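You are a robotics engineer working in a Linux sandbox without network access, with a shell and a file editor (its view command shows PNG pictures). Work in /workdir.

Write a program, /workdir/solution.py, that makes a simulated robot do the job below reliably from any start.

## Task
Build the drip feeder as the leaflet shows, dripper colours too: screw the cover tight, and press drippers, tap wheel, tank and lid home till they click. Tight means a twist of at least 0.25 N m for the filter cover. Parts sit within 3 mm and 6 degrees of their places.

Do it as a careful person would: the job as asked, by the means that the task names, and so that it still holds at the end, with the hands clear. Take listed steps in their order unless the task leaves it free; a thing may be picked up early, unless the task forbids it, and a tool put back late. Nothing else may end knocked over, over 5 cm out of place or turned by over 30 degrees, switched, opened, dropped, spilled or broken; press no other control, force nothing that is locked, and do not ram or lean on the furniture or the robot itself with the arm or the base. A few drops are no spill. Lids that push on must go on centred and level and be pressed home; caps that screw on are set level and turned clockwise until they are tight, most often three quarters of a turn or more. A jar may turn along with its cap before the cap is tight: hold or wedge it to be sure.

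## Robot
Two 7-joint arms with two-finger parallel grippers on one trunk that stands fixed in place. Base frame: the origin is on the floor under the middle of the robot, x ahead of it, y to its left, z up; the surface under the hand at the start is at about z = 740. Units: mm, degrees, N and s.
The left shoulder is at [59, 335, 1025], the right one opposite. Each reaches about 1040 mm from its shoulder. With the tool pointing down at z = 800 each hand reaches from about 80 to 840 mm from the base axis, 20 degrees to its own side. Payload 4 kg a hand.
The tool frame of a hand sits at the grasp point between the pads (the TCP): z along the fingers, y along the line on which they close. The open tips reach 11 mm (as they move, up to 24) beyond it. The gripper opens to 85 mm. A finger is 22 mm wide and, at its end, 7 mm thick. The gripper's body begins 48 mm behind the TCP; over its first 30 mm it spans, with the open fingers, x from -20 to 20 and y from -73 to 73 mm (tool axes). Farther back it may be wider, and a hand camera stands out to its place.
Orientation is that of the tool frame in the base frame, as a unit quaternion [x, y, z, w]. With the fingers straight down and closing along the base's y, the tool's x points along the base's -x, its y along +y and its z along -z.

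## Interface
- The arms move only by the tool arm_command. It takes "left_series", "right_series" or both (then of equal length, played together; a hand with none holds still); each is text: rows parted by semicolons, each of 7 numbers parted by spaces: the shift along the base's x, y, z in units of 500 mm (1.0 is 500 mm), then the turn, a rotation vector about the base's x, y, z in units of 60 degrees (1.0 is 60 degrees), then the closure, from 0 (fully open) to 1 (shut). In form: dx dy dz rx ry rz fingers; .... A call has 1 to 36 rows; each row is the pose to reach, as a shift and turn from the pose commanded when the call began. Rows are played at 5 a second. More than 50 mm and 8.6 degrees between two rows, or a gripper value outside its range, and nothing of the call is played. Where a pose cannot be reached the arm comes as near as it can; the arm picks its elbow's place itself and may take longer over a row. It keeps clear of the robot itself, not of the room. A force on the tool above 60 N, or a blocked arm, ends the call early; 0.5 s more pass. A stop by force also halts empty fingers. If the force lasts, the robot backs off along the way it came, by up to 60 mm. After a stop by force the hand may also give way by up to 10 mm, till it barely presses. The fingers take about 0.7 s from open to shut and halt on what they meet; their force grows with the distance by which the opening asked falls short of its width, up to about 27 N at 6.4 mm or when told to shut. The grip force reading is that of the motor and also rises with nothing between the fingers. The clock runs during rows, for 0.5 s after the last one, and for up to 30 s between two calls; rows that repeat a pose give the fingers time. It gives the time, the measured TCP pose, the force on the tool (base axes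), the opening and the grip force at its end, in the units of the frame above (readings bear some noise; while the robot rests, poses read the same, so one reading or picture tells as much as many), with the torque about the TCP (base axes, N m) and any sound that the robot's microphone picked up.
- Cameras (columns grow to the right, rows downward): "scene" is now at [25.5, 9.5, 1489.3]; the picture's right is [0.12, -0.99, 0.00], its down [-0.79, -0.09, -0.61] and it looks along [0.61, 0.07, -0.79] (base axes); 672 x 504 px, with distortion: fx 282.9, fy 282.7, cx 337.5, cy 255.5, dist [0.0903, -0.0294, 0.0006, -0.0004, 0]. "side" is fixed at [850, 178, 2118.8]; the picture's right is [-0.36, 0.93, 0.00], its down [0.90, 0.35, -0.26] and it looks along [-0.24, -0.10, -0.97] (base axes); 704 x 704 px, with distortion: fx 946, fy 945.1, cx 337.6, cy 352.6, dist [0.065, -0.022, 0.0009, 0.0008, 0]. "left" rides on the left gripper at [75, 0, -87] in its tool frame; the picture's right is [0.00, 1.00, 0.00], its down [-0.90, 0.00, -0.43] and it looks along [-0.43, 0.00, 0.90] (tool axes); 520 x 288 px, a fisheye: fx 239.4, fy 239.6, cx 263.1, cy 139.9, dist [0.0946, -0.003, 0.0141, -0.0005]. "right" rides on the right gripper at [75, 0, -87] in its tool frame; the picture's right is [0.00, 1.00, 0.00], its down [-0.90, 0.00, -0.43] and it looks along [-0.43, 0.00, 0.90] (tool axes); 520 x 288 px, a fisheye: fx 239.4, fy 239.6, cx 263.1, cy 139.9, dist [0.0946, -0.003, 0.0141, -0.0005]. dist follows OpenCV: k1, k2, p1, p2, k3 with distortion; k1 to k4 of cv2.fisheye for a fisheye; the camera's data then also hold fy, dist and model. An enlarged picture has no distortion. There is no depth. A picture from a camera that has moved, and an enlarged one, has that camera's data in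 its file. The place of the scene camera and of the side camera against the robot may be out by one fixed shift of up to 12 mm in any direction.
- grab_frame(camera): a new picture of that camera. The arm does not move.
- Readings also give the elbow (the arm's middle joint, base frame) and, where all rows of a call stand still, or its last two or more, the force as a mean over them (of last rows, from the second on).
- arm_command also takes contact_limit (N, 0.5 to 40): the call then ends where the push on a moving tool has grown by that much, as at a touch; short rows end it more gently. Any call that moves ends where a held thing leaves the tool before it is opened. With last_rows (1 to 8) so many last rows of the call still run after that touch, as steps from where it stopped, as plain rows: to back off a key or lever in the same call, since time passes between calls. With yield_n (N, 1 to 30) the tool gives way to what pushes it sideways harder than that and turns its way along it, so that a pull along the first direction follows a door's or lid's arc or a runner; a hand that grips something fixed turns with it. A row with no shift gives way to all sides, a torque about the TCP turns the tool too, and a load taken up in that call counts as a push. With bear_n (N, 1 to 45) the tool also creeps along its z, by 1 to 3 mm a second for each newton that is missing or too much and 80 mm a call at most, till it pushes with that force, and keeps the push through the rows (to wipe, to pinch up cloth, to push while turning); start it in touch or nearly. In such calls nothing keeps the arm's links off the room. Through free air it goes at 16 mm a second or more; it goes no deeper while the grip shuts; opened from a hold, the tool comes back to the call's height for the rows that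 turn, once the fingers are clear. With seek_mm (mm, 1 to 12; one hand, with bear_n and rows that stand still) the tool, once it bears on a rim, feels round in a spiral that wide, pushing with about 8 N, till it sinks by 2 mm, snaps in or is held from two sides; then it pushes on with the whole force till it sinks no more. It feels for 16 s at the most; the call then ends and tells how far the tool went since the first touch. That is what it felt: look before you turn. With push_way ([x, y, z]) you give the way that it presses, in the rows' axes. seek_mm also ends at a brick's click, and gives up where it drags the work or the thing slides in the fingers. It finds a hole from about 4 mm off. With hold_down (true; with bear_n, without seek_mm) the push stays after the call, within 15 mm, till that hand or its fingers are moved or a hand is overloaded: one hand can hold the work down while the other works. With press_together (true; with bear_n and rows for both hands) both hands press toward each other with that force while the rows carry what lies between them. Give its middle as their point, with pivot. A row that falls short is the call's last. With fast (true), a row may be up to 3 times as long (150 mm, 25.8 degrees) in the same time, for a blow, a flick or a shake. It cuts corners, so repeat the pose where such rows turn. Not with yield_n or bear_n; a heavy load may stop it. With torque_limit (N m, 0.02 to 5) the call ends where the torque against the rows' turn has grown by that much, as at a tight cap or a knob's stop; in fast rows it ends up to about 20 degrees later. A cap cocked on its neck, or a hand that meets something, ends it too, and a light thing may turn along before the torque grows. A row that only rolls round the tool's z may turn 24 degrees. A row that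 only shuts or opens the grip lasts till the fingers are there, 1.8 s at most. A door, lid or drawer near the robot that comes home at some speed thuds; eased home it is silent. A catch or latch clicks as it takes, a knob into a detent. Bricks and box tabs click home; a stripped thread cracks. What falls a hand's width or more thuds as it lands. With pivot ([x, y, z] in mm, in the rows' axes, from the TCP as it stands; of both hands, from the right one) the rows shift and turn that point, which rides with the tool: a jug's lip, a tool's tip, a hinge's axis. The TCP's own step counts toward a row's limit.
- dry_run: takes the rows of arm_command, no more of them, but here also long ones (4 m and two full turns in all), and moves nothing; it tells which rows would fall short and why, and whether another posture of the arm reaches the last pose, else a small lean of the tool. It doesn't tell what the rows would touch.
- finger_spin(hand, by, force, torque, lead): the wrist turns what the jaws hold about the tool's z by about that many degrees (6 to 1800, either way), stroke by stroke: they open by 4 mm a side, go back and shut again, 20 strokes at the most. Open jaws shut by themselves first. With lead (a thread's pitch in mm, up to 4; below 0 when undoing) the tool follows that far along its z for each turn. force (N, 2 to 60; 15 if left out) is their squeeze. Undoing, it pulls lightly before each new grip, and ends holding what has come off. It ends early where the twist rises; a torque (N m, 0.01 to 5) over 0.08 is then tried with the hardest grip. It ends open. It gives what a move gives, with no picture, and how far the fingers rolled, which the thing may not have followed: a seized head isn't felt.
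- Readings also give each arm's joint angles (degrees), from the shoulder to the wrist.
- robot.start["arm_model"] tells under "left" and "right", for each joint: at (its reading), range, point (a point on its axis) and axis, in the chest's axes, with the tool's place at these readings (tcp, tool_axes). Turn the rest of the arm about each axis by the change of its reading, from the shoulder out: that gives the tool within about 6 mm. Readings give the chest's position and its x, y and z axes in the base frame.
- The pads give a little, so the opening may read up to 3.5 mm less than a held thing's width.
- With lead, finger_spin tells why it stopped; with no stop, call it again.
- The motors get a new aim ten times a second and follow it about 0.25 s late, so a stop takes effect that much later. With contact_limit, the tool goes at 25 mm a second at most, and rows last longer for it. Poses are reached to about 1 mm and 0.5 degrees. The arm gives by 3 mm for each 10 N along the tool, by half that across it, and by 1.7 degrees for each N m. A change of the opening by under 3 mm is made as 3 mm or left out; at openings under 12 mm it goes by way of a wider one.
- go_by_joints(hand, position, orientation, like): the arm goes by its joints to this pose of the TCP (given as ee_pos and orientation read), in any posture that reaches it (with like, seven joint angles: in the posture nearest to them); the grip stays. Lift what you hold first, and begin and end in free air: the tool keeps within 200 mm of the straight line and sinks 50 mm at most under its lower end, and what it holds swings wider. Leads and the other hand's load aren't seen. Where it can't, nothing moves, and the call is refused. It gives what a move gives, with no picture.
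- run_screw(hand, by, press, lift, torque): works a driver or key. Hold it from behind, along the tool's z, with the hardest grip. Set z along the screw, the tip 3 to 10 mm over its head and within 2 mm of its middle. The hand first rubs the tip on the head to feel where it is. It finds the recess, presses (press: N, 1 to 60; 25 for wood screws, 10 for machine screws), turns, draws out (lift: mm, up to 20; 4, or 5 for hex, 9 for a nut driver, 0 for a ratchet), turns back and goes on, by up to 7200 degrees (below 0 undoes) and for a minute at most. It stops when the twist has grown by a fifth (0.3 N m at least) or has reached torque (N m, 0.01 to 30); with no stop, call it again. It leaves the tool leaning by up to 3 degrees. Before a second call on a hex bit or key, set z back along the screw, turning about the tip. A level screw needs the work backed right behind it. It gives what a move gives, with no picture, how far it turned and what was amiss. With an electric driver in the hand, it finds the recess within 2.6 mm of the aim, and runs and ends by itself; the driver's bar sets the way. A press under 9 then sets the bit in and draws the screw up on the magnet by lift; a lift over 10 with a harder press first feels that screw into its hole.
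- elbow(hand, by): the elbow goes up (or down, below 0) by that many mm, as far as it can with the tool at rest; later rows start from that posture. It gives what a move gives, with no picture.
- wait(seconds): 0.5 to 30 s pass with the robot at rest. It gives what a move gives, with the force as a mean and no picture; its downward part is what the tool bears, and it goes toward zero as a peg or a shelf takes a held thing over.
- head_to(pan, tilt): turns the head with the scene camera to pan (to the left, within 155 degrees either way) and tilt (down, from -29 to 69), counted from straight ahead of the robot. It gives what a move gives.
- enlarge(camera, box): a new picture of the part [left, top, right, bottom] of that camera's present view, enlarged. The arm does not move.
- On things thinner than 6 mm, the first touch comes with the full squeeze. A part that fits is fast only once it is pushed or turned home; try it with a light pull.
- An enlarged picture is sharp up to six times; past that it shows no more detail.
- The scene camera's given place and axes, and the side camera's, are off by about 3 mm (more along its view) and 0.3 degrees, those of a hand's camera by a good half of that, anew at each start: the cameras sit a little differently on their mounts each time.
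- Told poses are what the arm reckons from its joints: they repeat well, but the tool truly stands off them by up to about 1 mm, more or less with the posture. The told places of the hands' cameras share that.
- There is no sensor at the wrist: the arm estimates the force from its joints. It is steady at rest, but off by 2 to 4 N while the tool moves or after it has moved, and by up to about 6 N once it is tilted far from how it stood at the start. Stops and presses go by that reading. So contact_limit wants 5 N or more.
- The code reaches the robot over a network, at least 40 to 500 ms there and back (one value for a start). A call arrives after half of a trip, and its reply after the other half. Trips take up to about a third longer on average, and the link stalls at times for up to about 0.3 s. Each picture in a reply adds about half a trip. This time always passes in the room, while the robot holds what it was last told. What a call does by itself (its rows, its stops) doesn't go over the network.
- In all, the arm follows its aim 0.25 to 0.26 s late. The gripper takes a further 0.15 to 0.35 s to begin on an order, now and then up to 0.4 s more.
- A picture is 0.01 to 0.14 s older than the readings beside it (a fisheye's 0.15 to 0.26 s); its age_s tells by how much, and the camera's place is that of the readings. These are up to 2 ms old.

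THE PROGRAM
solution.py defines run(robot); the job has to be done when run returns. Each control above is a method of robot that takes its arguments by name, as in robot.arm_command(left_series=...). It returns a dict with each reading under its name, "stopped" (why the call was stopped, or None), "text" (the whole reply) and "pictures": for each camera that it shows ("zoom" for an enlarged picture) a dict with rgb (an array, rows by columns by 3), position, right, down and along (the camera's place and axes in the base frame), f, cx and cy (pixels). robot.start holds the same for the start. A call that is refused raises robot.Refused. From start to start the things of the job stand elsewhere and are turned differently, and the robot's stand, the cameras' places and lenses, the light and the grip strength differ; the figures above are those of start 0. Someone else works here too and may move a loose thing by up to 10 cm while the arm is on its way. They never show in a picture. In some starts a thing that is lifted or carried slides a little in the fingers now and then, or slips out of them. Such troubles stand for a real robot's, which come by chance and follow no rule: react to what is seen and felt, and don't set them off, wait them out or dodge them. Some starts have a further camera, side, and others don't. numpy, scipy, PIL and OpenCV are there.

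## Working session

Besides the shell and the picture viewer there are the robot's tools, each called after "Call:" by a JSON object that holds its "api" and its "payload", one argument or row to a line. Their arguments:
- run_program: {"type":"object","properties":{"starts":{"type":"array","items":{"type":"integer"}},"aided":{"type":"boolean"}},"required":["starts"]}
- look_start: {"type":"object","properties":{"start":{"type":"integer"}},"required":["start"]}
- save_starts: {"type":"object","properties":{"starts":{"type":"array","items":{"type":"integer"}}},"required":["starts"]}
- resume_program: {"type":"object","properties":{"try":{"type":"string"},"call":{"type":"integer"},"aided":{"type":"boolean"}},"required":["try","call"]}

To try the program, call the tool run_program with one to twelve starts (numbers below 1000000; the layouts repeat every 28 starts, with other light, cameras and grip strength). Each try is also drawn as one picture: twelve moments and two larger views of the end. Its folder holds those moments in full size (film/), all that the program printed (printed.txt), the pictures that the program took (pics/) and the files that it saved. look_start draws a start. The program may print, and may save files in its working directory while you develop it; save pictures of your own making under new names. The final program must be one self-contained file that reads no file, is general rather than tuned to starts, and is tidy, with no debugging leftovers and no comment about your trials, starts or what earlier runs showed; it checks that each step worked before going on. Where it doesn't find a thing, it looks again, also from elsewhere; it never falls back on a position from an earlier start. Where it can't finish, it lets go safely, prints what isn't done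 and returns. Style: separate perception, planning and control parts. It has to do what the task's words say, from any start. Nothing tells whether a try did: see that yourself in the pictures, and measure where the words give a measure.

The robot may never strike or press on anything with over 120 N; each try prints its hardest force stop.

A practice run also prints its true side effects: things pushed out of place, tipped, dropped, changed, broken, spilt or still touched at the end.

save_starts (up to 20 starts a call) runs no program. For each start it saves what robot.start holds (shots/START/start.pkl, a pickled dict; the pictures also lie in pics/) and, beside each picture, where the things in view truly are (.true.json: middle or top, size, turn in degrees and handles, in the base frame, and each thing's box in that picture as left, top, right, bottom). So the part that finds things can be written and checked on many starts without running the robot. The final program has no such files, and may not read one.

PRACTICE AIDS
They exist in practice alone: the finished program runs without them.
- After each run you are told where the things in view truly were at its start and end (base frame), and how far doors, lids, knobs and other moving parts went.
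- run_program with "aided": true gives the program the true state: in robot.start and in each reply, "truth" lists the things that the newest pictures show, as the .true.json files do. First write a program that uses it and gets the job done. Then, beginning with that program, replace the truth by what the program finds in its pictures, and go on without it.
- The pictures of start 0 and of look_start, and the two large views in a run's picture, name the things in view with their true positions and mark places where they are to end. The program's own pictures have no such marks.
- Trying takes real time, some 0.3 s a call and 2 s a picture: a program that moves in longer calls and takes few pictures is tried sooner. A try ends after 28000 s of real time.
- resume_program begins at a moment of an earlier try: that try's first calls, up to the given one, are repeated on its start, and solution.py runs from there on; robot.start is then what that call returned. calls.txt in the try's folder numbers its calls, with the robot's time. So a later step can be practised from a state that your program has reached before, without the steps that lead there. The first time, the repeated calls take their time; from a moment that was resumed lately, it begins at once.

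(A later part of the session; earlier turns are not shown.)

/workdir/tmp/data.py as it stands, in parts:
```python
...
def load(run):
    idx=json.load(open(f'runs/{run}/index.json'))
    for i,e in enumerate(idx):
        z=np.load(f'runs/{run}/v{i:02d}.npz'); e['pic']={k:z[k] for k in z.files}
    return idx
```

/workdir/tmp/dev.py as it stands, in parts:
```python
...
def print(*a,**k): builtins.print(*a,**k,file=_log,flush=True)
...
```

```bash
cd /workdir && cat src/c_perception.py
```

```text
# ----------------------------------------------------------------------------------------
# Perception: pictures, paints and edges
# ----------------------------------------------------------------------------------------

# Middle and spread of each paint in (log red/green, log blue/green, log brightness).
PAINTS = {
    "table": ((-0.23, 0.10, 4.7), (0.06, 0.07, 0.6)),
    "wood": ((0.28, -0.55, 5.0), (0.09, 0.14, 0.6)),
    "cloth": ((0.14, -0.29, 4.8), (0.05, 0.05, 0.5)),
    "red": ((1.15, -0.2, 4.8), (0.3, 0.2, 0.6)),
    "orange": ((1.05, -0.9, 4.8), (0.22, 0.33, 0.6)),
    "green": ((-0.8, -0.75, 4.5), (0.25, 0.25, 0.6)),
    "blue": ((-0.48, 0.58, 4.7), (0.17, 0.17, 0.6)),
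    "yellow": ((0.28, -1.85, 5.2), (0.13, 0.5, 0.5)),
    "white": ((0.02, -0.09, 5.15), (0.07, 0.08, 0.35)),
    "black": ((0.05, -0.05, 3.8), (0.08, 0.09, 0.35)),
}
BLENDS = {"grey": ("white", "black", "cloth")}
CLEAR_EDGE = 0.014


class View:
    """A pinhole picture and the place it was taken from."""

    def __init__(self, rgb, frame, focal, middle):
        self.rgb, self.frame, self.focal, self.middle = rgb, frame, focal, middle
        self.size = vec(*rgb.shape[1::-1])

    @classmethod
    def of(cls, picture):
        axes = Rotation.from_matrix(np.array([picture[key] for key in ("right", "down", "along")]).T)
        return cls(np.asarray(picture["rgb"]), Frame(vec(*picture["position"]), axes.as_matrix()),
                   float(picture["f"]), vec(picture["cx"], picture["cy"]))

    @classmethod
    def mosaic(cls, tiles):
        """One view out of several that were taken from the same place."""
        focal = min(tile.focal for tile in tiles)
        low = np.min([-tile.middle / tile.focal for tile in tiles], 0) * focal
        high = np.max([(tile.size - tile.middle) / tile.focal for tile in tiles], 0) * focal
        rgb = np.zeros((*(high - low).astype(int)[::-1], 3), np.uint8)
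        for tile in tiles:
            scale = focal / tile.focal
            mapping = np.c_[scale * np.eye(2), -low - scale * tile.middle]
            cv2.warpAffine(tile.rgb, mapping, rgb.shape[1::-1], rgb, borderMode=cv2.BORDER_TRANSPARENT)
        return cls(rgb, tiles[0].frame, focal, -low)

    @property
    def eye(self):
        return self.frame.p

    def project(self, points):
        local = self.frame.to_local(points)
        return local[..., :2] / np.maximum(local[..., 2:], 1) * self.focal + self.middle

    def shows(self, points, margin=0.0):
        pixels = self.project(points)
        return ((pixels > margin) & (pixels < self.size - 1 - margin)).all(-1)

    def on_level(self, pixel, z):
        ray = self.frame.R @ np.r_[(pixel - self.middle) / self.focal, 1]
        return self.eye + ray * (z - self.eye[2]) / min(ray[2], -0.05)

    def scale(self, point):
        """Pixels to a millimetre at this point."""
        return self.focal / max(self.frame.to_local(point)[2], 1)

    @cached_property
    def smooth(self):
        return cv2.GaussianBlur(self.rgb.astype(np.float32), (0, 0), 0.8)

    @cached_property
    def paints(self):
        """For each paint, how likely each pixel is to show it."""
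        red, green, blue = cv2.split(np.log(self.smooth + 10))
        tones = red - green, blue - green, np.maximum(np.maximum(red, green), blue)
        odds = {name: np.square(np.square(1 / (1 + sum(np.square((tone - mean) / spread) for tone, mean, spread
                                                       in zip(tones, *paint)) / 5))) / float(np.prod(paint[1]))
                for name, paint in PAINTS.items()}
        total = sum(odds.values()) + 1e-3
        paints = {name: value / total * self.rgb.any(2) for name, value in odds.items()}
        return paints | {name: sum(paints[one] for one in blend) for name, blend in BLENDS.items()}

    def sample(self, image, pixels):
        grid = np.atleast_3d(pixels).astype(np.float32)
        return cv2.remap(image, grid[..., 0], grid[..., 1], cv2.INTER_LINEAR, borderMode=cv2.BORDER_REPLICATE)

    def cover(self, hulls, grow=0):
        """Mask of the pixels covered by these convex hulls."""
        mask = np.zeros(self.rgb.shape[:2], np.uint8)
        for hull in hulls:
            fill_hull(mask, self.project(hull), 1)
        return cv2.dilate(mask, np.ones((2 * grow + 1,) * 2, np.uint8)) > 0

    def edge_offsets(self, pixels, normals, reach):
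        """How far along each normal the nearest clear edge lies, and how strong it is."""
        steps = np.arange(-np.ceil(reach) - 1.5, np.ceil(reach) + 1.6, 0.5)
        lines = pixels[:, None] + steps[:, None] * normals[:, None]
        sideways = 1.3 * normals[:, None, ::-1] * vec(1, -1)
        profile = sum(self.sample(self.smooth, lines + k * sideways) for k in (-1, 0, 1)) / 3
        slope = (profile[:, 4:] - profile[:, :-4]) / 2
        tone = profile.mean(1, keepdims=True)
        strength = norm(contrast(slope, tone))
        before, here, after, steps = strength[:, :-2], strength[:, 1:-1], strength[:, 2:], steps[3:-3]
        merit = np.minimum(here, 0.05 + here / 3) * np.exp(-(steps / reach) ** 2) * (here >= before) * (here > after)
        pick = np.arange(len(pixels)), merit.argmax(1)
        bend = np.minimum(before[pick] - 2 * here[pick] + after[pick], -1e-9)
        offsets = steps[pick[1]] + np.clip(0.25 * (before[pick] - after[pick]) / bend, -0.25, 0.25)
        return offsets, here[pick] * (merit[pick] > 0)


def contrast(slope, tone):
    """A colour slope against the colour around it; a change of hue counts for more than one of light."""
    shading = (slope * unit(tone)).sum(-1, keepdims=True) * unit(tone)
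    return (shading + 2.5 * (slope - shading)) / (norm(tone)[..., None] + 40)


def edge_field(rgb):
    """At each pixel the edge's direction as (cos, sin) of twice its angle, times its clearness."""
    across, down = (contrast(cv2.Sobel(rgb, -1, *order, scale=1 / 8), rgb) for order in ((1, 0), (0, 1)))
    doubled = np.dstack([(across ** 2 - down ** 2).sum(-1), 2 * (across * down).sum(-1)])
    clearness = np.clip(np.sqrt(norm(doubled)) / CLEAR_EDGE / 2 - 0.3, 0, 1)
    return cv2.GaussianBlur((unit(doubled) * clearness[..., None]).astype(np.float32), (0, 0), 0.7)


def fill_hull(canvas, pixels, value):
    corners = cv2.convexHull(np.clip(np.round(pixels * 16), -1e6, 1e6).astype(np.int32))
    cv2.fillConvexPoly(canvas, corners, value, shift=4)


def blobs(mask, least_area):
    """Middle, lower corner and upper corner of each large enough blob, largest first."""
    _, _, stats, middles = cv2.connectedComponentsWithStats(mask.astype(np.uint8))
    order = [i for i in np.argsort(-stats[:, 4]) if i and stats[i, 4] >= least_area]
    return [(middles[i], stats[i, :2], stats[i, :2] + stats[i, 2:4]) for i in order]


# ----------------------------------------------------------------------------------------
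# Perception: matching and fitting models
# ----------------------------------------------------------------------------------------

def match_things(view, things, low, high, cell, unsure=None):
    """Slide each thing, level, to where it fits best in a box of the picture, and score it.

    The picture is shrunk by `cell`. The paint of the pixels `unsure` tells nothing.
    """
    size = np.maximum(((high - low) / cell).astype(int), 1)

    def shrunk(image):
        crop = cv2.warpAffine(image, np.c_[np.eye(2), -low], (size * cell).astype(int), borderMode=cv2.BORDER_REPLICATE)
        return cv2.resize(crop, size, interpolation=cv2.INTER_AREA)

    def overlap(image, template):
        return cv2.matchTemplate(image, template.astype(np.float32), cv2.TM_CCORR)

    doubt = 0 if unsure is None else shrunk(unsure.astype(np.float32))
    paints = {paint: shrunk(view.paints[paint]) * (1 - doubt) for _, paint in things[0].patches(view.eye)
              if paint != "hollow"}
    edges, matched = edge_field(shrunk(view.smooth)), []
    for thing in things:
        patches = [(view.project(hull) / cell, paint) for hull, paint in thing.patches(view.eye)]
        spread = np.vstack([pixels for pixels, _ in patches])
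        origin = spread.min(0) - 3
        canvas = np.zeros(np.minimum(spread.max(0) + 4 - origin, size).astype(int)[::-1], np.uint8)
        labels = {paint: i + 1 for i, (_, paint) in enumerate(patches)}
        for pixels, paint in patches:
            fill_hull(canvas, pixels - origin, labels[paint])
        masks = {paint: canvas == labels[paint] for paint in paints}
        band = (cv2.dilate(canvas, np.ones((5, 5), np.uint8)) > 0) & (canvas == 0)
        painted = sum(overlap(paints[paint] + 0.2 * doubt, mask) for paint, mask in masks.items())
        painted /= sum(mask.sum() for mask in masks.values()) + 2 * overlap(paints[thing.colour], band) + 1

        pixels, normals, lengths = draw_outline(view, *thing.outline(view.eye))
        spots = np.clip(np.round(pixels / cell - origin).astype(int), 0, np.array(canvas.shape[::-1]) - 1)
        lines = np.zeros((*canvas.shape, 2))
        np.add.at(lines, tuple(spots.T[::-1]), np.c_[normals ** 2 @ (1, -1), 2 * normals.prod(1)] * lengths[:, None] / lengths.sum())

        _, score, _, at = cv2.minMaxLoc((painted + 0.15) * (overlap(edges, lines) + 0.15))
        pixel = view.project(thing.centre) + low + (np.array(at) + 0.5 - origin) * cell - 0.5
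        shift = view.on_level(pixel, thing.centre[2]) - thing.centre
        matched.append(replace(thing.moved(Frame(shift, np.eye(3))), score=score))
    return sorted(matched, key=lambda thing: -thing.score)


def draw_outline(view, points, stretches):
    """Pixels, normals and lengths in the picture of an outline's samples."""
    pixels = view.project(points)
    along = 100 * (view.project(points + stretches / 100) - pixels)
    return pixels, unit(along)[:, ::-1] * vec(1, -1), norm(along)


@dataclass
class Fit:
    """A fitted thing with the lengths (mm) of its visible outline that do and do not lie on edges."""
    thing: object
    hit: float
    missed: float

    @property
    def support(self):
        return self.hit / (self.hit + self.missed + 1e-9)


def fit_edges(view, thing, spreads, reach, blockers=(), axes=np.eye(3)):
    """Move a thing till its outline lies on the picture's edges.

    `spreads` tell how far it is expected to shift (mm) along and turn (degrees) about the axes,
    `reach` how far from the outline (pixels) edges are sought at first.
    """
    stiffness = 1 / np.square(np.r_[spreads[:3], np.radians(spreads[3:])] + 1e-5)
    total, scale = np.zeros(6), view.scale(thing.centre)
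    for turn_number, span in enumerate(np.r_[reach, np.geomspace(reach, max(2, 0.5 * scale), 5)]):
        if turn_number % 4 == 0:
            points, stretches = unhidden(*thing.outline(view.eye), view.eye, blockers)
            points, stretches = points[view.shows(points, 3)], stretches[view.shows(points, 3)]
            if len(points) < 12:
                return Fit(thing, 0.0, 1.0)
        pixels, normals, lengths = draw_outline(view, points, stretches)
        offsets, strength = view.edge_offsets(pixels, normals, span)
        local = view.frame.to_local(points)
        gain = np.c_[normals, -(normals * local[:, :2]).sum(1) / local[:, 2]] * view.focal / local[:, 2:]
        gain = gain @ view.frame.R.T
        rows = np.c_[gain @ axes, np.cross(points - thing.centre, gain) @ axes]
        clear = np.clip(strength / CLEAR_EDGE - 0.4, 0, 1)
        trust, step = clear * np.minimum(lengths / lengths.mean(), 1), np.zeros(6)
        for tolerance in (span, span / 2, span / 3):
            weights = trust / (1 + ((offsets - rows @ step) / tolerance) ** 2) ** 2 / span
            step = np.linalg.solve((rows.T * weights) @ rows + np.diag(stiffness),
                                   rows.T @ (weights * offsets) - stiffness * total)
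        total += step
        spin = Rotation.from_rotvec(axes @ step[3:]).as_matrix()
        motion = Frame(thing.centre + axes @ step[:3] - spin @ thing.centre, spin)
        thing, points, stretches = thing.moved(motion), motion.to_world(points), stretches @ spin.T
    hits = clear * np.exp(-((offsets - rows @ step) / (0.6 * span)) ** 4)
    return Fit(thing, hits @ lengths / scale, (1 - hits) @ lengths / scale)


def find_camera_error(view, gripper):
    """How far (tool axes) a hand's camera truly sits from its told place, by where it sees the pads."""
    fit = fit_edges(view, gripper, (5, 5, 5, 0, 0, 0), 5 * view.scale(gripper.centre))
    return -gripper.tool.to_local(fit.thing.centre) if fit.support > 0.5 else None


def paint_share(view, part, unsure):
    """How much of a part's picture has the paint that it should have; unsure pixels count little."""
    patches = [(view.project(hull), paint) for hull, paint in part.patches(view.eye)]
    spread = np.vstack([pixels for pixels, _ in patches])
    low, high = np.clip([spread.min(0), spread.max(0) + 2], 0, view.size).astype(int)
    canvas, window = np.zeros((high - low)[::-1] + 1, np.uint8), np.s_[low[1]:high[1], low[0]:high[0]]
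    for label, (pixels, _) in enumerate(patches):
        fill_hull(canvas, pixels - low, label + 1)
    shares = [np.where(unsure[window], 0.2, view.paints[paint][window])[canvas[:-1, :-1] == label + 1]
              for label, (_, paint) in enumerate(patches) if paint != "hollow"]
    return float(np.concatenate(shares + [[0]]).mean())


# ----------------------------------------------------------------------------------------
# Perception: finding the fixtures, the leaflet's colours and the parts
# ----------------------------------------------------------------------------------------

def find_fixture(view, kind, start, height_spread):
    """The board, feeder or leaflet, sought around a first guess of its place."""
    found = kind(Frame(start, np.eye(3)))
    scale = view.scale(start)
    for yaws, cell, margin in ((np.arange(-40.0, 41.0, 4.0), 10, 220), (np.arange(-3.0, 3.1), 4, 60)):
        guesses = [replace(found, frame=found.frame.turned(turn(UP, yaw), found.centre)) for yaw in yaws]
        pixels = view.project(np.vstack([hull for hull, _ in found.patches(view.eye)]))
        found = match_things(view, guesses, pixels.min(0) - margin * scale, pixels.max(0) + margin * scale,
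                             cell * scale)[0]
    fits = [fit_edges(view, replace(found, frame=found.frame.shifted(shift)), (20, 20, height_spread, 0, 0, 5), 8 * scale)
            for shift in (0 * X, 6 * X, -6 * X)]
    best = max(fits, key=lambda fit: fit.support)
    return replace(best.thing, score=best.support)


def find_fixtures(view):
    """The board, the feeder and the leaflet in a view of the whole table."""
    def largest(paint, z):
        spots = [view.on_level(spot[0], z) for spot in blobs(cv2.blur(view.paints[paint], (9, 9)) > 0.5, 2000)]
        return next((spot for spot in spots if (WORK_LOW[:2] < spot[:2]).all() and (spot < WORK_HIGH)[:2].all()),
                    vec(*(WORK_LOW + WORK_HIGH)[:2] / 2, z))

    board = find_fixture(view, Board, largest("wood", BOARD_Z), 15)
    foot = largest("white", TABLE_Z + 130) - vec(65, 0, 130 + BOARD_Z - board.centre[2])
    return board, find_fixture(view, Feeder, board.centre, 2), find_fixture(view, Leaflet, foot, 2)


def read_colour_order(view, leaflet):
    """The dripper colours of the leaflet's view from above, left to right, or None."""
    across, up = np.meshgrid(np.arange(0, -leaflet.WIDTH / 2, -0.5), np.arange(0, leaflet.LENGTH / 3, 0.5))
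    pixels = view.project(leaflet.sheet.to_world(np.stack([0 * up, across, up], -1)))
    dots = []
    for colour in DRIPPER_COLOURS:
        inked = (view.sample(view.paints[colour], pixels) > 0.4).astype(np.uint8)
        dots += [(*middle, colour) for middle, _, _ in blobs(cv2.dilate(inked, np.ones((5, 5), np.uint8)), 120)]
    for first in dots:
        row = sorted(dot for dot in dots if abs(dot[1] - first[1]) < 12)
        gaps = np.diff([dot[0] for dot in row])
        if len(row) == len(Feeder.HOLES) and gaps.max() < 1.3 * gaps.min():
            return [dot[2] for dot in row]
    return None


def attitudes(shape):
    """Axes along which a loose part may point."""
    tilts = (0, 18, 60, 76, 90, 104, 120, 180) if shape.long else (0, 15, 30, 45, 60, 90, 130, 150, 180)
    counts = [1 if tilt % 180 == 0 else 30 if shape.long and tilt == 90 else 16 if 40 < tilt < 125 else 8
              for tilt in tilts]
    return [turn(UP, 360 * i / count) @ turn(Y, tilt) @ UP for tilt, count in zip(tilts, counts) for i in range(count)]


def is_stable(part):
    """Whether the part stands or lies as it would on level ground."""
    return part.axis[2] > 0.99 or (part.shape.long and abs(part.axis[2]) < 0.1)


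def settle(view, world, part, window):
    """Slide a part along its line of sight, by `window` at most, to the nearest place where it rests."""
    ray = (view.eye - part.centre) / (view.eye - part.centre)[2]
    rises = np.linspace(-window, window, 21)
    gaps = world.drop_heights(part, part.centre + rises[:, None] * ray, 1.5 + 2 / view.scale(part.centre))
    rises = (rises - gaps)[np.abs(gaps) <= window / 10]
    if not len(rises):
        return part, False
    return replace(part, centre=part.centre + ray * rises[np.abs(rises).argmin()]), True


def refine_loose(view, world, part, unsure, blockers, reach):
    """Fit a part that rests somewhere; gives the evidence for it, and the part scored by edges and paints."""
    tilt = 2.5 if is_stable(part) else 10
    part, _ = settle(view, world, part, 22)
    part = max((fit_edges(view, spun, (12, 12, 5, tilt, tilt, 15), reach, blockers) for spun in part.spins()),
               key=lambda fit: fit.hit).thing
    part, rests = settle(view, world, part, 10)
    fit = fit_edges(view, part, (8, 8, 0.5 if rests else 4, tilt, tilt, 10), reach / 2 + 1, blockers)
    paint = paint_share(view, fit.thing, unsure)
    usual = (1 if rests else 0.85) * (1 if is_stable(fit.thing) else 0.85 if fit.thing.axis[2] > -0.5 else 0.75)
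    return fit.hit * fit.support * (0.5 + paint) * usual, replace(fit.thing, score=fit.support * np.sqrt(paint))


def fit_in_box(view, world, shape, colour, low, high, unsure, blockers):
    """The best fit of a shape whose middle shows in or near a box of the picture."""
    middle = (low + high) / 2
    ground = view.on_level(middle, BOARD_Z + shape.radius)
    ground[2] = world.floor_under(ground[None], 3)[0]
    guesses = []
    for axis in attitudes(shape):
        lift = -Part(shape, colour, np.zeros(3), axis).footing()[:, 2].min()
        guesses.append(Part(shape, colour, view.on_level(middle, ground[2] + lift), axis))
    scale = view.scale(guesses[0].centre)
    margin = 1.5 * np.hypot(shape.half, shape.radius) * scale
    cell = max(np.sqrt(shape.radius) * scale / 3.2, 1)
    matches = match_things(view, guesses, low - margin, high + margin, cell, unsure)
    matches.sort(key=lambda part: -part.score * (1 if is_stable(part) else 0.85))
    picks = []
    for part in matches:
        spacing = 13 if len(picks) < 4 else 40
        if len(picks) < 7 and part.score > max(0.13, 0.55 * matches[0].score) \
                and all(angle_between(part.axis, pick.axis) > spacing for pick in picks):
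            picks.append(part)
    fits = [refine_loose(view, world, part, unsure, blockers, 2 + 1.5 * cell) for part in picks]
    return max(fits, key=lambda fit: fit[0], default=(0, None))[1]


def find_parts(view, world, shape, colour, count, taken, blockers):
    """Up to `count` loose parts of one kind outside the pixels `taken`, best first."""
    found, tried, taken = [], [], taken.copy()
    scale = view.scale(view.on_level(view.size / 2, BOARD_Z))
    grain = np.ones((int(4 * scale) + 1,) * 2, np.uint8)
    while len(tried) < count + 6:
        mask = cv2.morphologyEx(((view.paints[colour] > 0.5) & ~taken).astype(np.uint8), cv2.MORPH_OPEN, grain)
        spots = [spot for spot in blobs(mask, 0.35 * (shape.radius * scale) ** 2)
                 if all(norm(spot[0] - old) > 2 for old in tried) and norm(spot[2] - spot[1]) < 220 * scale]
        if not spots:
            break
        middle, low, high = spots[0]
        tried.append(middle)
        part = fit_in_box(view, world, shape, colour, low, high, taken, blockers)
        if part is not None and part.score > LEAST_SCORE:
            found.append(part)
            taken |= view.cover(part.hulls(), 2)
    return sorted(found, key=lambda part: -part.score)[:count]


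LEAST_SCORE = 0.3
```

```bash
cd /workdir && cat src/d_kinematics.py src/e_planning.py src/f_control.py
```

```text
# ----------------------------------------------------------------------------------------
# Planning: arm kinematics
# ----------------------------------------------------------------------------------------

class ArmModel:
    """Forward and inverse kinematics of one 7-joint arm (roll and pitch joints by turns)."""

    SWIVELS = np.arange(-10.0, 81.0, 15.0)   # elbow, outward from straight up
    BEST_SWIVEL = 30.0

    def __init__(self, model, chest):
        self.at = np.array(model["at"], float)
        self.limits = np.array(model["range"], float)
        self.points = chest.to_world(model["point"])
        self.axes = unit(np.array(model["axis"], float) @ chest.R.T)
        tool = Rotation.from_matrix(chest.R @ np.array(model["tool_axes"]).T).as_matrix()
        self.tool = Frame(chest.to_world(model["tcp"]), tool)
        tcp, axes, points, directions = (a[0] for a in self.forward(np.zeros((1, 7))))
        self.signs = np.sign(directions[:, 1] + directions[:, 2])
        self.zero_axes = axes
        self.shoulder = vec(*points[0, :2], points[1, 2])
        self.upper, self.fore = points[3, 2] - points[1, 2], points[5, 2] - points[3, 2]
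        self.hand = tcp[2] - points[5, 2]
        self.side = np.sign(self.shoulder[1])

    def forward(self, joints):
        """TCP, tool axes, joint points and joint axes for a stack of postures."""
        R = np.tile(np.eye(3), (len(joints), 1, 1))
        shift = np.zeros((len(joints), 3))
        points, directions = [], []
        for i in range(7):
            points.append(R @ self.points[i] + shift)
            directions.append(R @ self.axes[i])
            R = R @ turn(self.axes[i], joints[:, i] - self.at[i])
            shift = points[-1] - R @ self.points[i]
        return R @ self.tool.p + shift, R @ self.tool.R, np.stack(points, 1), np.stack(directions, 1)

    def pose(self, joints):
        p, R, _, _ = self.forward(joints[None])
        return Frame(p[0], R[0])

    def postures(self, p, R):
        """Closed-form postures [pose, choice, joint] and their costs (infinite if out of range)."""
        span = (p - self.hand * R[:, :, 2] - self.shoulder)[:, None]
        length = norm(span)[..., None]
        along = span / length
        outward = self.side * unit(np.cross(UP, along))
        upward = self.side * np.cross(along, outward)
        reach = (self.upper ** 2 - self.fore ** 2 + length ** 2) / (2 * length)
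        radius = np.sqrt(np.maximum(self.upper ** 2 - reach ** 2, 1e-6))
        swivel = np.radians(self.SWIVELS)[None, :, None]
        elbow = reach * along + radius * (np.cos(swivel) * upward + np.sin(swivel) * outward)

        def roll_pitch(direction):
            roll = np.degrees(np.arctan2(direction[..., 1], direction[..., 0])).ravel()
            pitch = angle_between(direction, UP).ravel()
            return roll, pitch, turn(UP, roll) @ turn(Y, pitch)

        q1, q2, shoulder = roll_pitch(elbow)
        q3, q4, bend = roll_pitch(np.einsum("nji,nj->ni", shoulder, (span - elbow).reshape(-1, 3)))
        wanted = np.repeat(R @ self.zero_axes.T, len(self.SWIVELS), 0)
        rest = (shoulder @ bend).transpose(0, 2, 1) @ wanted
        q5, q6, wrist = roll_pitch(rest[:, :, 2])
        last = wrist.transpose(0, 2, 1) @ rest
        q7 = np.degrees(np.arctan2(last[:, 1, 0], last[:, 0, 0]))
        plain = np.stack([q1, q2, q3, q4, q5, q6, q7], -1).reshape(len(p), -1, 7)
        flipped = plain * vec(1, 1, 1, 1, 1, -1, 1) + vec(0, 0, 0, 0, 180, 0, 180)
        joints = (np.concatenate([plain, flipped], 1) * self.signs + 180) % 360 - 180
        costs = self.cost(joints, np.tile(self.SWIVELS, 2))
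        return joints, np.where(length[..., 0] < self.upper + self.fore - 6, costs, np.inf)

    def swivel(self, joints):
        _, _, _, elbow, _, wrist, _ = self.forward(joints[None])[2][0] - self.shoulder
        outward = self.side * unit(np.cross(UP, wrist))
        return np.degrees(np.arctan2(elbow @ outward, self.side * elbow @ np.cross(unit(wrist), outward)))

    def cost(self, joints, swivel):
        """Grows near joint limits, an upright upper arm, a straight wrist and an odd elbow."""
        margin = np.minimum(joints - self.limits[:, 0], self.limits[:, 1] - joints)
        cost = 2 * (np.clip(1 - margin / 30, 0, 1) ** 2).sum(-1)
        cost += 2 * np.clip(1 - np.abs(joints[..., [1, 5]]) / 30, 0, 1).sum(-1)
        cost += ((swivel - self.BEST_SWIVEL) / 45) ** 2 + 0.7 * (joints[..., 5] < 0)
        return np.where(margin.min(-1) > 7, cost, np.inf)

    def best_posture(self, frame, near):
        """The best posture for a pose, seen from the posture `near`, and its cost."""
        joints, costs = (a[0] for a in self.postures(frame.p[None], frame.R[None]))
        best = (costs + np.abs(joints - near).max(1) / 150).argmin()
        return joints[best], costs[best]

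    def follow(self, joints, frame):
        """The posture next to `joints` that puts the tool at the frame, or None."""
        joints = joints.copy()
        for _ in range(25):
            p, R, points, directions = (a[0] for a in self.forward(joints[None]))
            error = np.r_[frame.p - p, 300 * np.radians(rotvec(frame.R @ R.T))]
            if norm(error) < 0.3:
                inside = (joints > self.limits[:, 0] + 2) & (joints < self.limits[:, 1] - 2)
                return joints if inside.all() else None
            jacobian = np.hstack([np.cross(directions, p - points), 300 * directions]).T
            step = jacobian.T @ np.linalg.solve(jacobian @ jacobian.T + 30 * np.eye(6), error)
            joints += np.degrees(step) * min(1, 0.25 / max(np.abs(step).max(), 1e-9))
        return None


# ----------------------------------------------------------------------------------------
# Planning: free space, grasps and paths
# ----------------------------------------------------------------------------------------

def clearance(solids, p, R, spheres, cap=30.0):
    """Least gap (up to `cap`) between the solids and spheres carried by each of the tool poses."""
    points = (spheres[:, :3] @ R.transpose(0, 2, 1) + p[:, None]).reshape(-1, 3)
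    radii = np.tile(spheres[:, 3], len(p))
    gaps = np.full(len(points), cap)
    low, high = (points - radii[:, None]).min(0) - cap, (points + radii[:, None]).max(0) + cap
    for solid in solids:
        if (solid.centre + solid.extent > low).all() and (solid.centre - solid.extent < high).all():
            near = np.flatnonzero(points[:, 2] - radii - cap < solid.centre[2] + solid.extent[2])
            gaps[near] = np.minimum(gaps[near], solid.distance(points[near]) - radii[near])
    return gaps.reshape(len(p), -1).min(1)


def shortfall(value, wanted):
    """0 when a clearance is as wanted, 1 when there is none."""
    return np.clip(1 - value / wanted, 0, None)


def part_spheres(part):
    """Spheres that enclose a part."""
    shape = part.shape
    heights = np.linspace(-1, 1, 5) * max(shape.half - shape.radius / 2, 0)
    return np.array([(*part.at(h), 1.15 * shape.radius) for h in heights])


def path_shares():
    """Along a fine path: how much of the way is done, and how much of the arch is risen."""
    share = np.linspace(0, 1, 121)
    return share * share * (3 - 2 * share), np.sin(np.pi / 2 * np.clip(np.minimum(share, 1 - share) / 0.3, 0, 1))


def swing_twist_path(start, goal, lift, long_way):
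    """Tool poses of a straight travel that arches by `lift` and rolls the short or the long way."""
    swing = align(start.R[:, 2], goal.R[:, 2])
    twist = rotvec(start.R.T @ swing.T @ goal.R)[2]
    twist -= 360 * np.sign(twist) * long_way
    travel, arch = path_shares()
    p = start.p + travel[:, None] * (goal.p - start.p) + arch[:, None] * lift
    R = (Rotation.from_rotvec(travel[:, None] * rotvec(swing), degrees=True).as_matrix()
         @ start.R @ turn(UP, travel * twist))
    return p, R


def space_rows(p, R, step, turn_step):
    """Pick from a fine path the poses that make rows of even length, gentler at both ends."""
    turns = norm(rotvec(R[1:] @ R[:-1].transpose(0, 2, 1)))
    length = np.r_[0, np.cumsum(np.maximum(norm(np.diff(p, axis=0)) / step, turns / turn_step))]
    ease = min(0.4, length[-1] / 3)
    marks = np.r_[np.linspace(ease, length[-1] - ease, int(np.ceil(length[-1] - 2 * ease)) + 1), length[-1]]
    at = np.interp(marks, length, np.arange(len(p)))
    before = np.minimum(at.astype(int), len(p) - 2)
    return [Frame(p[i] + s * (p[i + 1] - p[i]),
                  Rotation.from_rotvec(s * rotvec(R[i + 1] @ R[i].T), degrees=True).as_matrix() @ R[i])
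            for i, s in zip(before, at - before)]


def joint_path(model, joints, start, goal, lift):
    """Tool poses of a travel on which all joints move evenly, arched by `lift`."""
    travel, arch = path_shares()
    end, _ = model.best_posture(goal, joints)
    p, R, _, _ = model.forward(joints + travel[:, None] * (end - joints))
    p += np.outer(1 - travel, start.p - p[0]) + np.outer(travel, goal.p - p[-1]) + np.outer(arch, lift)
    amends = np.outer(1 - travel, rotvec(start.R @ R[0].T)) + np.outer(travel, rotvec(goal.R @ R[-1].T))
    return p, Rotation.from_rotvec(amends, degrees=True).as_matrix() @ R


def plan_travels(model, joints, start, goal, solids, spheres):
    """Clear paths that the arm can follow into a fair posture, as lists of row poses, best first."""
    ends = clearance(solids, np.array([start.p, goal.p]), np.array([start.R, goal.R]), spheres)
    fair = min(model.best_posture(goal, joints)[1], 6)
    ways = [lambda lift: swing_twist_path(start, goal, lift, False),
            lambda lift: swing_twist_path(start, goal, lift, True),
            lambda lift: joint_path(model, joints, start, goal, lift)]
    found = []
    for way in ways:
        for lift in ((0, 0, 0), (0, 0, 30), (0, 0, 70), (-40, 0, 120), (-100, 0, 60), (-120, 0, 180)):
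            p, R = way(vec(*lift))
            from_start, from_goal = norm(p - start.p), norm(p - goal.p)
            needed = np.minimum(np.minimum(ends[0] + from_start / 8, ends[1] + from_goal / 8) - 1, 22)
            if (clearance(solids, p[::2], R[::2], spheres) < needed[::2]).any():
                continue
            rows, posture = space_rows(p, R, 46, 8.2), joints
            for row in rows:
                posture = model.follow(posture, row)
                if posture is None:
                    break
            else:
                excess = model.cost(posture, model.swivel(posture)) - fair
                if excess < 3.5:
                    found.append((excess + len(rows) / 15, rows))
                break
        if found and found[0][0] < 2.2:
            break
    return [rows for _, rows in sorted(found, key=lambda item: item[0])]


# ----------------------------------------------------------------------------------------
# Control: the link to the robot, the cameras and the motions of one arm
# ----------------------------------------------------------------------------------------

class Trouble(Exception):
    """A step that did not work and may be tried again."""


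class Link:
    """Calls the robot and keeps its newest readings."""

    def __init__(self, robot):
        self.robot = robot
        self.readings = dict(robot.start)

    def call(self, name, **arguments):
        try:
            reply = getattr(self.robot, name)(**arguments)
        except self.robot.Refused as refusal:
            raise Trouble(f"{name} was refused: {refusal}") from refusal
        self.readings.update(reply)
        return reply


class Camera:
    """Takes enlarged pictures. `correction` is how far it truly sits from its told place on its carrier."""

    def __init__(self, link, name, picture, carrier):
        self.link, self.name, self.carrier = link, name, carrier
        self.whole = View.of(picture)
        self.mount = carrier().inverse() @ self.whole.frame
        self.fisheye, self.distortion = picture.get("model") == "fisheye", picture.get("dist", (0, 0))[:2]
        self.correction = np.zeros(3)

    def pixels(self, points):
        """Where points show in the whole, distorted picture."""
        local = (self.carrier() @ self.mount).to_local(points)
        radius = norm(local[..., :2])[..., None] + 1e-9
        spread = np.arctan2(radius, local[..., 2:])
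        spread = spread if self.fisheye else np.tan(np.minimum(spread, 0.95))
        bent = spread * (1 + self.distortion[0] * spread ** 2 + self.distortion[1] * spread ** 4)
        return self.whole.middle + self.whole.focal * bent * local[..., :2] / radius

    def enlarge(self, middle, half):
        half = half * min(1, *((self.whole.size / 2 - 0.1) / half))
        middle = np.clip(middle, half + 0.05, self.whole.size - half - 0.05)
        reply = self.link.call("enlarge", camera=self.name, box=np.r_[middle - half, middle + half].tolist())
        view = View.of(reply["pictures"]["zoom"])
        view.frame = view.frame.shifted(self.carrier().R @ self.correction)
        return view

    def look(self, points):
        """A square picture that just holds these points."""
        pixels = self.pixels(points)
        return self.enlarge((pixels.min(0) + pixels.max(0)) / 2, np.full(2, max(*np.ptp(pixels, axis=0), 48) / 2))

    def scan(self, points, columns=3, rows=2):
        """A large picture of these points, put together from tiles."""
        pixels = np.clip(self.pixels(points), 0, self.whole.size)
        low, high = pixels.min(0), pixels.max(0)
        half = self.whole.size * (0.53 * (high - low) / (columns, rows) / self.whole.size).max()
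        step = (high - low) / (columns, rows)
        return View.mosaic([self.enlarge(low + (vec(column, row) + 0.5) * step, half)
                            for row in range(rows) for column in range(columns)])


class Arm:
    """One arm with its gripper and its camera."""

    FULL_OPENING = 85.2
    MOST_ROWS = 36

    def __init__(self, link, name):
        self.link, self.name = link, name
        chest = Frame(vec(*link.readings["chest position"]), np.array(link.readings["chest axes"]).T)
        self.model = ArmModel(link.readings["arm_model"][name], chest)
        self.camera = Camera(link, name, link.robot.start["pictures"][name], lambda: self.tool)
        self.asked_opening = self.FULL_OPENING

    def reading(self, key):
        return np.array(self.link.readings[f"{self.name}_{key}"], float)

    @property
    def tool(self):
        return Frame(self.reading("ee_pos"), Rotation.from_quat(self.reading("orientation")).as_matrix())

    @property
    def joints(self):
        return self.reading("joint angles")

    @property
    def opening(self):
        return float(self.reading("opening"))

    @property
    def gripper(self):
        return Gripper(self.tool, self.opening)

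    @property
    def force(self):
        return self.reading("wrist_force")

    def series(self, poses):
        """The rows that lead through these poses, as the argument of a call."""
        tool, closure = self.tool, 1 - self.asked_opening / self.FULL_OPENING
        rows = [(*(pose.p - tool.p) / 500, *rotvec(pose.R @ tool.R.T) / 60, closure) for pose in poses]
        return {f"{self.name}_series": ";".join(" ".join(f"{v:.6f}" for v in row) for row in rows)}

    def one_call(self, poses):
        """As many of the poses as one call can hold: its turns count from its start, up to half a turn."""
        turns = norm(rotvec(np.array([pose.R for pose in poses[:self.MOST_ROWS]]) @ self.tool.R.T))
        return poses[:np.argmax(np.r_[turns > 165, True])]

    def play(self, poses, **options):
        while True:
            batch = self.one_call(poses)
            reply = self.link.call("arm_command", **self.series(batch), **options)
            poses = poses[len(batch):]
            if reply["stopped"] or not poses:
                return reply

    def can_play(self, poses):
        return "fall short" not in self.link.call("dry_run", **self.series(self.one_call(poses)))["text"]

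    def move(self, target, step=25.0, **options):
        """Go straight to a pose, `step` mm a row, easing out at the end."""
        shift, spin = target.p - self.tool.p, rotvec(target.R @ self.tool.R.T)
        count = int(np.ceil(max(norm(shift) / step, norm(spin) / 6, 1e-6)))
        shares = np.r_[np.arange(1, count) / count, 1 - 0.3 / count, 1]
        return self.play([Frame(self.tool.p + s * shift, turn(unit(spin), s * norm(spin)) @ self.tool.R)
                          for s in shares], **options)

    def shift(self, by, step=25.0, **options):
        return self.move(self.tool.shifted(by), step, **options)

    def set_fingers(self, opening):
        self.asked_opening = float(np.clip(opening, 0, self.FULL_OPENING))
        return self.play([self.tool] * 3)

    def go_by_joints(self, target, joints):
        return self.link.call("go_by_joints", hand=self.name, position=target.p.tolist(),
                              orientation=Rotation.from_matrix(target.R).as_quat().tolist(),
                              like=[float(q) for q in joints])
```

```bash
cd /workdir && cat tmp/dev.py tmp/collect.py tmp/lib.py tmp/t5.py tmp/mont.py
```

```text
# ---- dev helpers
import builtins,json,time
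_log=open('log.txt','w')
def print(*a,**k): builtins.print(*a,**k,file=_log,flush=True)
np.set_printoptions(precision=1,suppress=True,linewidth=160)
_idx=[]
def save_view(link,tag,v,**extra):
    n=len(_idx); cv2.imwrite(f'v{n:03d}.png',v.rgb[:,:,::-1])
    _idx.append(dict(tag=tag,p=v.frame.p.tolist(),R=v.frame.R.tolist(),focal=v.focal,middle=v.middle.tolist(),truth=link.readings.get('truth'),read={k:x for k,x in link.readings.items() if k.startswith(('left_','right_','time'))},**extra))
    json.dump(_idx,open('index.json','w')); return v
def brief(r,a):
    extra=[l for l in r['text'].split('\n') if not l.startswith(('left_','right_','chest','head','time','left j','right j'))]
    print('   t',r.get('time'),'p',a.tool.p,'F',a.force,'T',a.reading('torque').round(2).tolist(),'open',a.opening,'gf',a.reading('grasp_force'),'stop',r['stopped'],extra)
def guarded(f):
    def g(robot):
        try: f(robot)
        except Exception:
            import traceback; print(traceback.format_exc()); builtins.print('DEV CRASH')
    return g
def dev_world(link):
    T={t['name']:t for t in link.robot.start['truth']}
    b=vec(*T['plywood board']['centre'][:2],750)
    lf=vec(*T['drip feeder leaflet']['centre'][:2],740)-X*96 if 'drip feeder leaflet' in T else b+vec(174,0,-10)
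    return World(Board(Frame(b,np.eye(3))),Feeder(Frame(b+vec(-33,0,0),np.eye(3))),Leaflet(Frame(lf,np.eye(3))))
def dev_travel(a,w,goal):
    sph=np.vstack([Gripper.finger_spheres(a.asked_opening),Gripper.body_spheres()]); t=a.link.readings['time']; q0=a.joints
    for rows in plan_travels(a.model,a.joints,a.tool,goal,w.solids(),sph):
        if not a.can_play(rows): print(' dry fail'); continue
        r=a.play(rows+rows[-1:]*2)
        print(' travel',a.name,len(rows),'rows t',round(a.link.readings['time']-t,1),'got',a.joints,'sw',a.model.swivel(a.joints).round(),'err',a.tool.p-goal.p,r['stopped'])
        return True
    q,c=a.model.best_posture(goal,a.joints)
    if not np.isfinite(c): print('UNREACHABLE',goal.p); return False
    try: a.go_by_joints(goal,q)
    except Trouble as e: print("REFUSED",goal.p,q0,q,e); return False
    a.play([goal]*2); print(' swing',a.name,q0,q,'t',round(a.link.readings['time']-t,1)); return True
@guarded
def run(robot):
    import random
    link=Link(robot); L=Arm(link,'left'); Rr=Arm(link,'right'); w=dev_world(link)
    things=robot.start['truth']; rnd=random.Random(int(robot.start['left_ee_pos'][0]*10))
    park={L:Frame(vec(380,560,1000),tool_axes(-150)),Rr:Frame(vec(380,-560,1000),tool_axes(-170))}
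    for a in (L,Rr):
        a.asked_opening=60; dev_travel(a,w,park[a])
        save_view(link,'fingers '+a.name,a.camera.look(a.tool.to_world([(0,-45,0),(0,45,0),(0,0,20)])))
    link.call('head_to',pan=0,tilt=50)
    scene=Camera(link,'scene',link.call('grab_frame',camera='scene')['pictures']['scene'],lambda:Frame(np.zeros(3),np.eye(3)))
    pts=np.array([(380,-650,740),(380,700,740),(340,0,740),(1060,0,1010)])
    save_view(link,'survey',scene.scan(pts))
    for a in (Rr,L):
        f=Frame(w.feeder.centre+vec(-10,0,215),tool_axes(rnd.choice([180,-150,-120])))
        dev_travel(a,w,f); save_view(link,'base '+a.name,a.camera.look(w.feeder.solids()[0].corners()))
        mine=[t for t in things if 'size' in t and t['size'][0]<100 and (t['centre'][1]<w.board.centre[1]-20)==(a is Rr)]
        dr=[t for t in mine if 'dripper' in t['name']]; rnd.shuffle(dr)
        for t in dr[:4]+[t for t in mine if 'dripper' not in t['name']]:
            c=vec(*t['centre']); r=c-a.model.shoulder; h=np.degrees(np.arctan2(r[1],r[0]))
            far=norm(r[:2])>690
            R=tool_axes(h,25) if far else tool_axes(h+rnd.uniform(-110,110),rnd.choice([0,0,-20]) if norm(r[:2])<560 else 0)
            size=t['size'][2]+t['size'][0]
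            a.asked_opening=min(85,t['size'][0]+30)
            if dev_travel(a,w,Frame(c-R[:,2]*(75+size*.35),R)): save_view(link,'near '+t['name']+' '+a.name,a.camera.look(c+(30+size*.3)*np.vstack([np.eye(3),-np.eye(3)])))
        if a is Rr: dev_travel(a,w,park[a])
import sys; sys.path.insert(0,'/workdir/tmp')
exec(compile(''.join(open(f).read() for f in sorted(__import__('glob').glob('/workdir/src/*.py'))),'/workdir/tmp/all.py','exec'))
open('/workdir/tmp/all.py','w').write(''.join(open(f).read() for f in sorted(__import__('glob').glob('/workdir/src/*.py'))))
from data import *; from mont import mont
import time
np.set_printoptions(precision=2,suppress=True,linewidth=170)
def draw(view,things,blockers=(),im=None,z=1):
    if im is None:
        im=np.clip((view.rgb[:,:,::-1]/255.)**.8*255,0,255).astype(np.uint8)
        im=cv2.resize(im,None,fx=z,fy=z,interpolation=cv2.INTER_CUBIC)
    for t in things:
        px=view.project(unhidden(*t.outline(view.eye),view.eye,blockers)[0])
        for p in px: cv2.circle(im,tuple(np.round(((p+.5)*z-.5)*16).astype(int)),16,(255,0,255),-1,cv2.LINE_AA,4)
    return im
def tool_of(e,side): return Frame(vec(*e['read'][side+'_ee_pos']),Rotation.from_quat(e['read'][side+'_orientation']).as_matrix())
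def views(run):
    idx=json.load(open(f'/workdir/runs/{run}/index.json'))
    for i,e in enumerate(idx):
        e['view']=View(cv2.imread(f'/workdir/runs/{run}/v{i:03d}.png')[:,:,::-1].copy(),Frame(vec(*e['p']),np.array(e['R'])),e['focal'],vec(*e['middle'])) if 'rgb' not in e else None
    return idx
def truth0(s):
    T={}
    for c in ('side','scene'):
        for t in json.load(open(f'/workdir/shots/{s%28}/pics/000_{c}.true.json'))['things']: T[t['name'],tuple(t.get('centre',()))]=t
    return list(T.values())
STARTS=[0,4,7,8,13,14,16,21]
from lib import *
from multiprocessing import Pool
cv2.setNumThreads(1)
KINDS=[(DRIPPER,c,2) for c in DRIPPER_COLOURS]+[(s,COLOURS[s],1) for s in (LID,WHEEL,SEAL,COVER,TANK,SCREEN)]
def axis_err(p,t):
    tilt=angle_between(p.axis,UP)
    if p.shape is SCREEN: tilt=min(tilt,180-tilt)
    return abs(min(tilt,180-tilt if t['tilt']>60 else 999)-min(t['tilt'],180-t['tilt']))
def one(st):
    D=views(f'010_start{st}'); out=[];near=[];log=[]
    v=[e for e in D if e['tag']=='survey'][0]['view']; T=truth0(st); t0=time.time()
    b,f,l=find_fixtures(v)
    tb=[t for t in T if t['name']=='plywood board'][0]; sh=vec(*tb['centre'][:2],750)-b.centre
    v.frame=v.frame.shifted(sh); M=Frame(sh,np.eye(3)); b,f,l=b.moved(M),f.moved(M),l.moved(M); w=World(b,f,l)
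    log.append(f"== {st} sh {sh} sc {b.score:.2f} {f.score:.2f} {l.score:.2f} feeder {f.centre-b.centre} leaf {l.centre-b.centre} {''.join(c[0] for c in read_colour_order(v,l) or '-')}")
    taken=v.cover([s.corners() for s in f.solids()]+[l.face()],3)
    taken|=~v.cover([Box(Frame(np.zeros(3),np.eye(3)),WORK_LOW,WORK_HIGH*vec(1,1,0)+UP*760).corners()])
    blockers=b.solids()+f.solids(); parts=[]; sc=[]
    for shape,colour,n in KINDS:
        ps=find_parts(v,w,shape,colour,n,taken,blockers)
        for p in ps:
            tt=min([t for t in T if t['name']==p.name],key=lambda t:norm(p.centre-t['centre'])); sc.append(round(p.score*100))
            if norm(p.centre-tt['centre'])>4 or axis_err(p,tt)>7: log.append(f"  {p.name} {p.centre-tt['centre']} {p.axis} {tt['tilt']} {p.score:.2f}")
            taken|=v.cover(p.hulls(),2); parts.append(p)
        if len(ps)<n: log.append(f'  MISSING {shape.name} {colour}')
    log.append(f'  scores {sc} t {time.time()-t0:.1f}')
    im=draw(v,parts,blockers,z=3)
    for p in parts:
        c=(v.project(p.centre)*3).astype(int); h=int(p.shape.half*1.1+p.shape.radius+6)*3; out.append(cv2.resize(im[max(c[1]-h,0):c[1]+h,max(c[0]-h,0):c[0]+h],(150,150),interpolation=cv2.INTER_AREA))
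    out+=[np.zeros((150,150,3),np.uint8)]*(12-len(out)); sc=[]
    w=World(Board(Frame(vec(*tb['centre'][:2],750),np.eye(3))),f,l)
    cal={e['tag'].split()[-1]:find_camera_error(e['view'],Gripper(tool_of(e,e['tag'].split()[-1]),e['read'][e['tag'].split()[-1]+'_opening'])) for e in D if e['tag'].startswith('fingers')}
    for e in D:
        if e['tag'].startswith('near'):
            side=e['tag'].split()[-1]; name=' '.join(e['tag'].split()[1:-1]); hv=e['view']; g=Gripper(tool_of(e,side),e['read'][side+'_opening'])
            hv.frame=hv.frame.shifted(g.tool.R@cal[side]); shape,colour=(DRIPPER,name.split()[0]) if 'dripper' in name else [(s,c) for s,c in COLOURS.items() if s.name==name][0]
            p=fit_in_box(hv,w,shape,colour,hv.size*.4,hv.size*.6,hv.cover([s.corners() for s in g.solids()[:2]+g.solids()[3:5]]),blockers+g.solids())
            if p is None: log.append('  near MISSING '+name); near.append(draw(hv,[])); continue
            tt=min([t for t in e['truth'] if t['name']==p.name],key=lambda t:norm(p.centre-t['centre'])); sc.append(round(p.score*100))
            if norm(p.centre-tt['centre'])>3 or axis_err(p,tt)>5 or p.score<.3:
                log.append(f"  near {p.name} {p.centre-tt['centre']} {p.axis} {tt['tilt']} {p.score:.2f}"); near.append(draw(hv,[p],blockers+g.solids()))
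    log.append(f'  near scores {sc}')
    return out,near,log
if __name__=='__main__':
    R=Pool(2).map(one,[int(a) for a in sys.argv[1:]] or STARTS)
    for r in R: print('\n'.join(r[2]))
    cv2.imwrite('tmp/m1.png',mont(sum([r[0] for r in R],[]),12)); n=sum([r[1] for r in R],[])
    if n: cv2.imwrite('tmp/m2.png',mont(n[:20],5,330))
import sys,cv2,numpy as np
def mont(ims,cols,w=None):
    if w: ims=[cv2.resize(i,(w,int(i.shape[0]*w/i.shape[1])),interpolation=cv2.INTER_AREA) for i in ims]
    H=max(i.shape[0] for i in ims);W=max(i.shape[1] for i in ims)
    rows=(len(ims)+cols-1)//cols
    o=np.zeros((rows*H,cols*W,3),np.uint8)
    for k,i in enumerate(ims):
        o[k//cols*H:k//cols*H+i.shape[0],k%cols*W:k%cols*W+i.shape[1]]=i
    return o
if __name__=='__main__':
    out=sys.argv[1];cols=int(sys.argv[2]);w=int(sys.argv[3])
    cv2.imwrite(out,mont([cv2.imread(f) for f in sys.argv[4:]],cols,w or None))
```

View /workdir/start0/pics/000_scene.png

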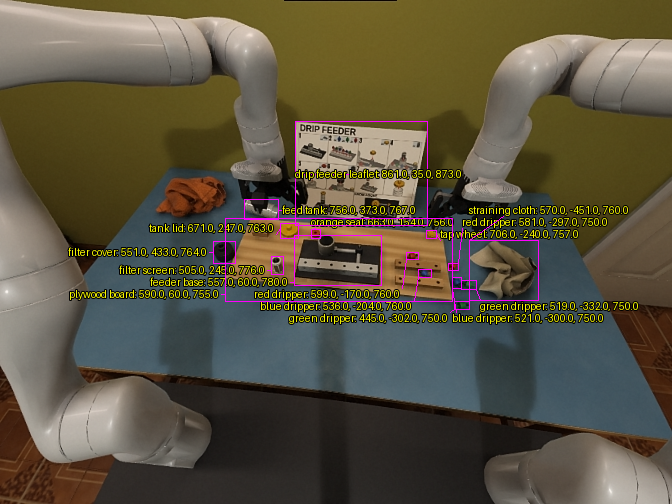

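```bash
cd /workdir && ls runs runs/010_start4 | head -70; python3 -c "
import json
for t in json.load(open('shots/4/pics/000_scene.true.json'))['things']: print({k:v for k,v in t.items() if k!='box'})
"; python3 - <<'E'
import json
idx=json.load(open('/workdir/runs/010_start4/index.json'))
print([ (i,e['tag']) for i,e in enumerate(idx)])
E
```

```text
runs:
003_start0
004_start0
005_start0
006_start0
007_start0
008_start16
008_start3
008_start5
009_start3
009_start5
010_start0
010_start13
010_start14
010_start16
010_start21
010_start4
010_start7
010_start8

runs/010_start4:
calls.txt
film
film.png
index.json
log.txt
pics
printed.txt
solution.py
v000.png
v001.png
v002.png
v003.png
v004.png
v005.png
v006.png
v007.png
v008.png
v009.png
v010.png
v011.png
v012.png
v013.png
v014.png
{'name': 'filter screen', 'centre': [532.0, 273.0, 776.0], 'size': [30.0, 30.0, 52.0], 'yaw': 18.0, 'tilt': 0, 'foot_top_z': [750.0, 802.0]}
{'name': 'orange seal', 'centre': [611.0, 174.0, 756.0], 'size': [32.0, 32.0, 13.0], 'yaw': -10.0, 'tilt': 0, 'foot_top_z': [750.0, 763.0]}
{'name': 'filter cover', 'centre': [506.0, 361.0, 772.0], 'size': [59.0, 59.0, 49.0], 'yaw': 123.0, 'tilt': 18, 'foot_top_z': [736.0, 808.0]}
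{'name': 'feed tank', 'centre': [710.0, 239.0, 777.0], 'size': [54.0, 54.0, 119.0], 'yaw': -70.0, 'tilt': 91, 'foot_top_z': [744.0, 809.0]}
{'name': 'tank lid', 'centre': [698.0, 117.0, 763.0], 'size': [60.0, 60.0, 26.0], 'yaw': 159.0, 'tilt': 0, 'foot_top_z': [750.0, 776.0]}
{'name': 'tap wheel', 'centre': [672.0, -309.0, 757.0], 'size': [32.0, 32.0, 14.0], 'yaw': 26.0, 'tilt': 0, 'foot_top_z': [750.0, 764.0]}
{'name': 'red dripper', 'centre': [501.0, -356.0, 750.0], 'size': [21.0, 21.0, 39.0], 'yaw': 64.0, 'tilt': 90, 'foot_top_z': [740.0, 761.0]}
{'name': 'green dripper', 'centre': [505.0, -180.0, 773.0], 'size': [21.0, 21.0, 39.0], 'yaw': -90.0, 'tilt': 0, 'foot_top_z': [754.0, 793.0]}
{'name': 'blue dripper', 'centre': [590.0, -350.0, 750.0], 'size': [21.0, 21.0, 39.0], 'yaw': 30.0, 'tilt': 90, 'foot_top_z': [740.0, 761.0]}
{'name': 'red dripper', 'centre': [438.0, -115.0, 750.0], 'size': [21.0, 21.0, 39.0], 'yaw': 110.0, 'tilt': 90, 'foot_top_z': [740.0, 761.0]}
{'name': 'blue dripper', 'centre': [531.0, -238.0, 760.0], 'size': [21.0, 21.0, 39.0], 'yaw': 150.0, 'tilt': 90, 'foot_top_z': [745.0, 775.0]}
{'name': 'green dripper', 'centre': [536.0, -289.0, 760.0], 'size': [21.0, 21.0, 39.0], 'yaw': -14.0, 'tilt': 90, 'foot_top_z': [747.0, 773.0]}
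{'name': 'straining cloth', 'centre': [570.0, -501.0, 760.0], 'corners': [[507.0, -413.0, 743.0], [521.0, -545.0, 741.0], [670.0, -558.0, 741.0], [628.0, -405.0, 741.0]], 'top_z': 808.0, 'own_corners': [[536.0, -445.0, 741.0], [521.0, -545.0, 741.0], [592.0, -580.0, 741.0], [628.0, -405.0, 741.0]], 'lies_open': 0.29}
{'name': 'feeder base', 'centre': [557.0, 10.0, 780.0], 'size': [260.0, 150.0, 60.0], 'yaw': -90.0, 'tilt': 0, 'foot_top_z': [750.0, 810.0]}
{'name': 'plywood board', 'centre': [590.0, 10.0, 755.0], 'size': [680.0, 260.0, 30.0], 'yaw': -90.0, 'tilt': 0, 'foot_top_z': [740.0, 770.0]}
{'name': 'drip feeder leaflet', 'centre': [860.0, 10.0, 873.0], 'size': [420.0, 193.0, 265.0], 'yaw': -90.0, 'tilt': 0, 'foot_top_z': [740.0, 1005.0]}
[(0, 'fingers left'), (1, 'fingers right'), (2, 'survey'), (3, 'base right'), (4, 'near green dripper right'), (5, 'near red dripper right'), (6, 'near blue dripper right'), (7, 'near red dripper right'), (8, 'near tap wheel right'), (9, 'base left'), (10, 'near filter screen left'), (11, 'near orange seal left'), (12, 'near filter cover left'), (13, 'near feed tank left'), (14, 'near tank lid left')]
```

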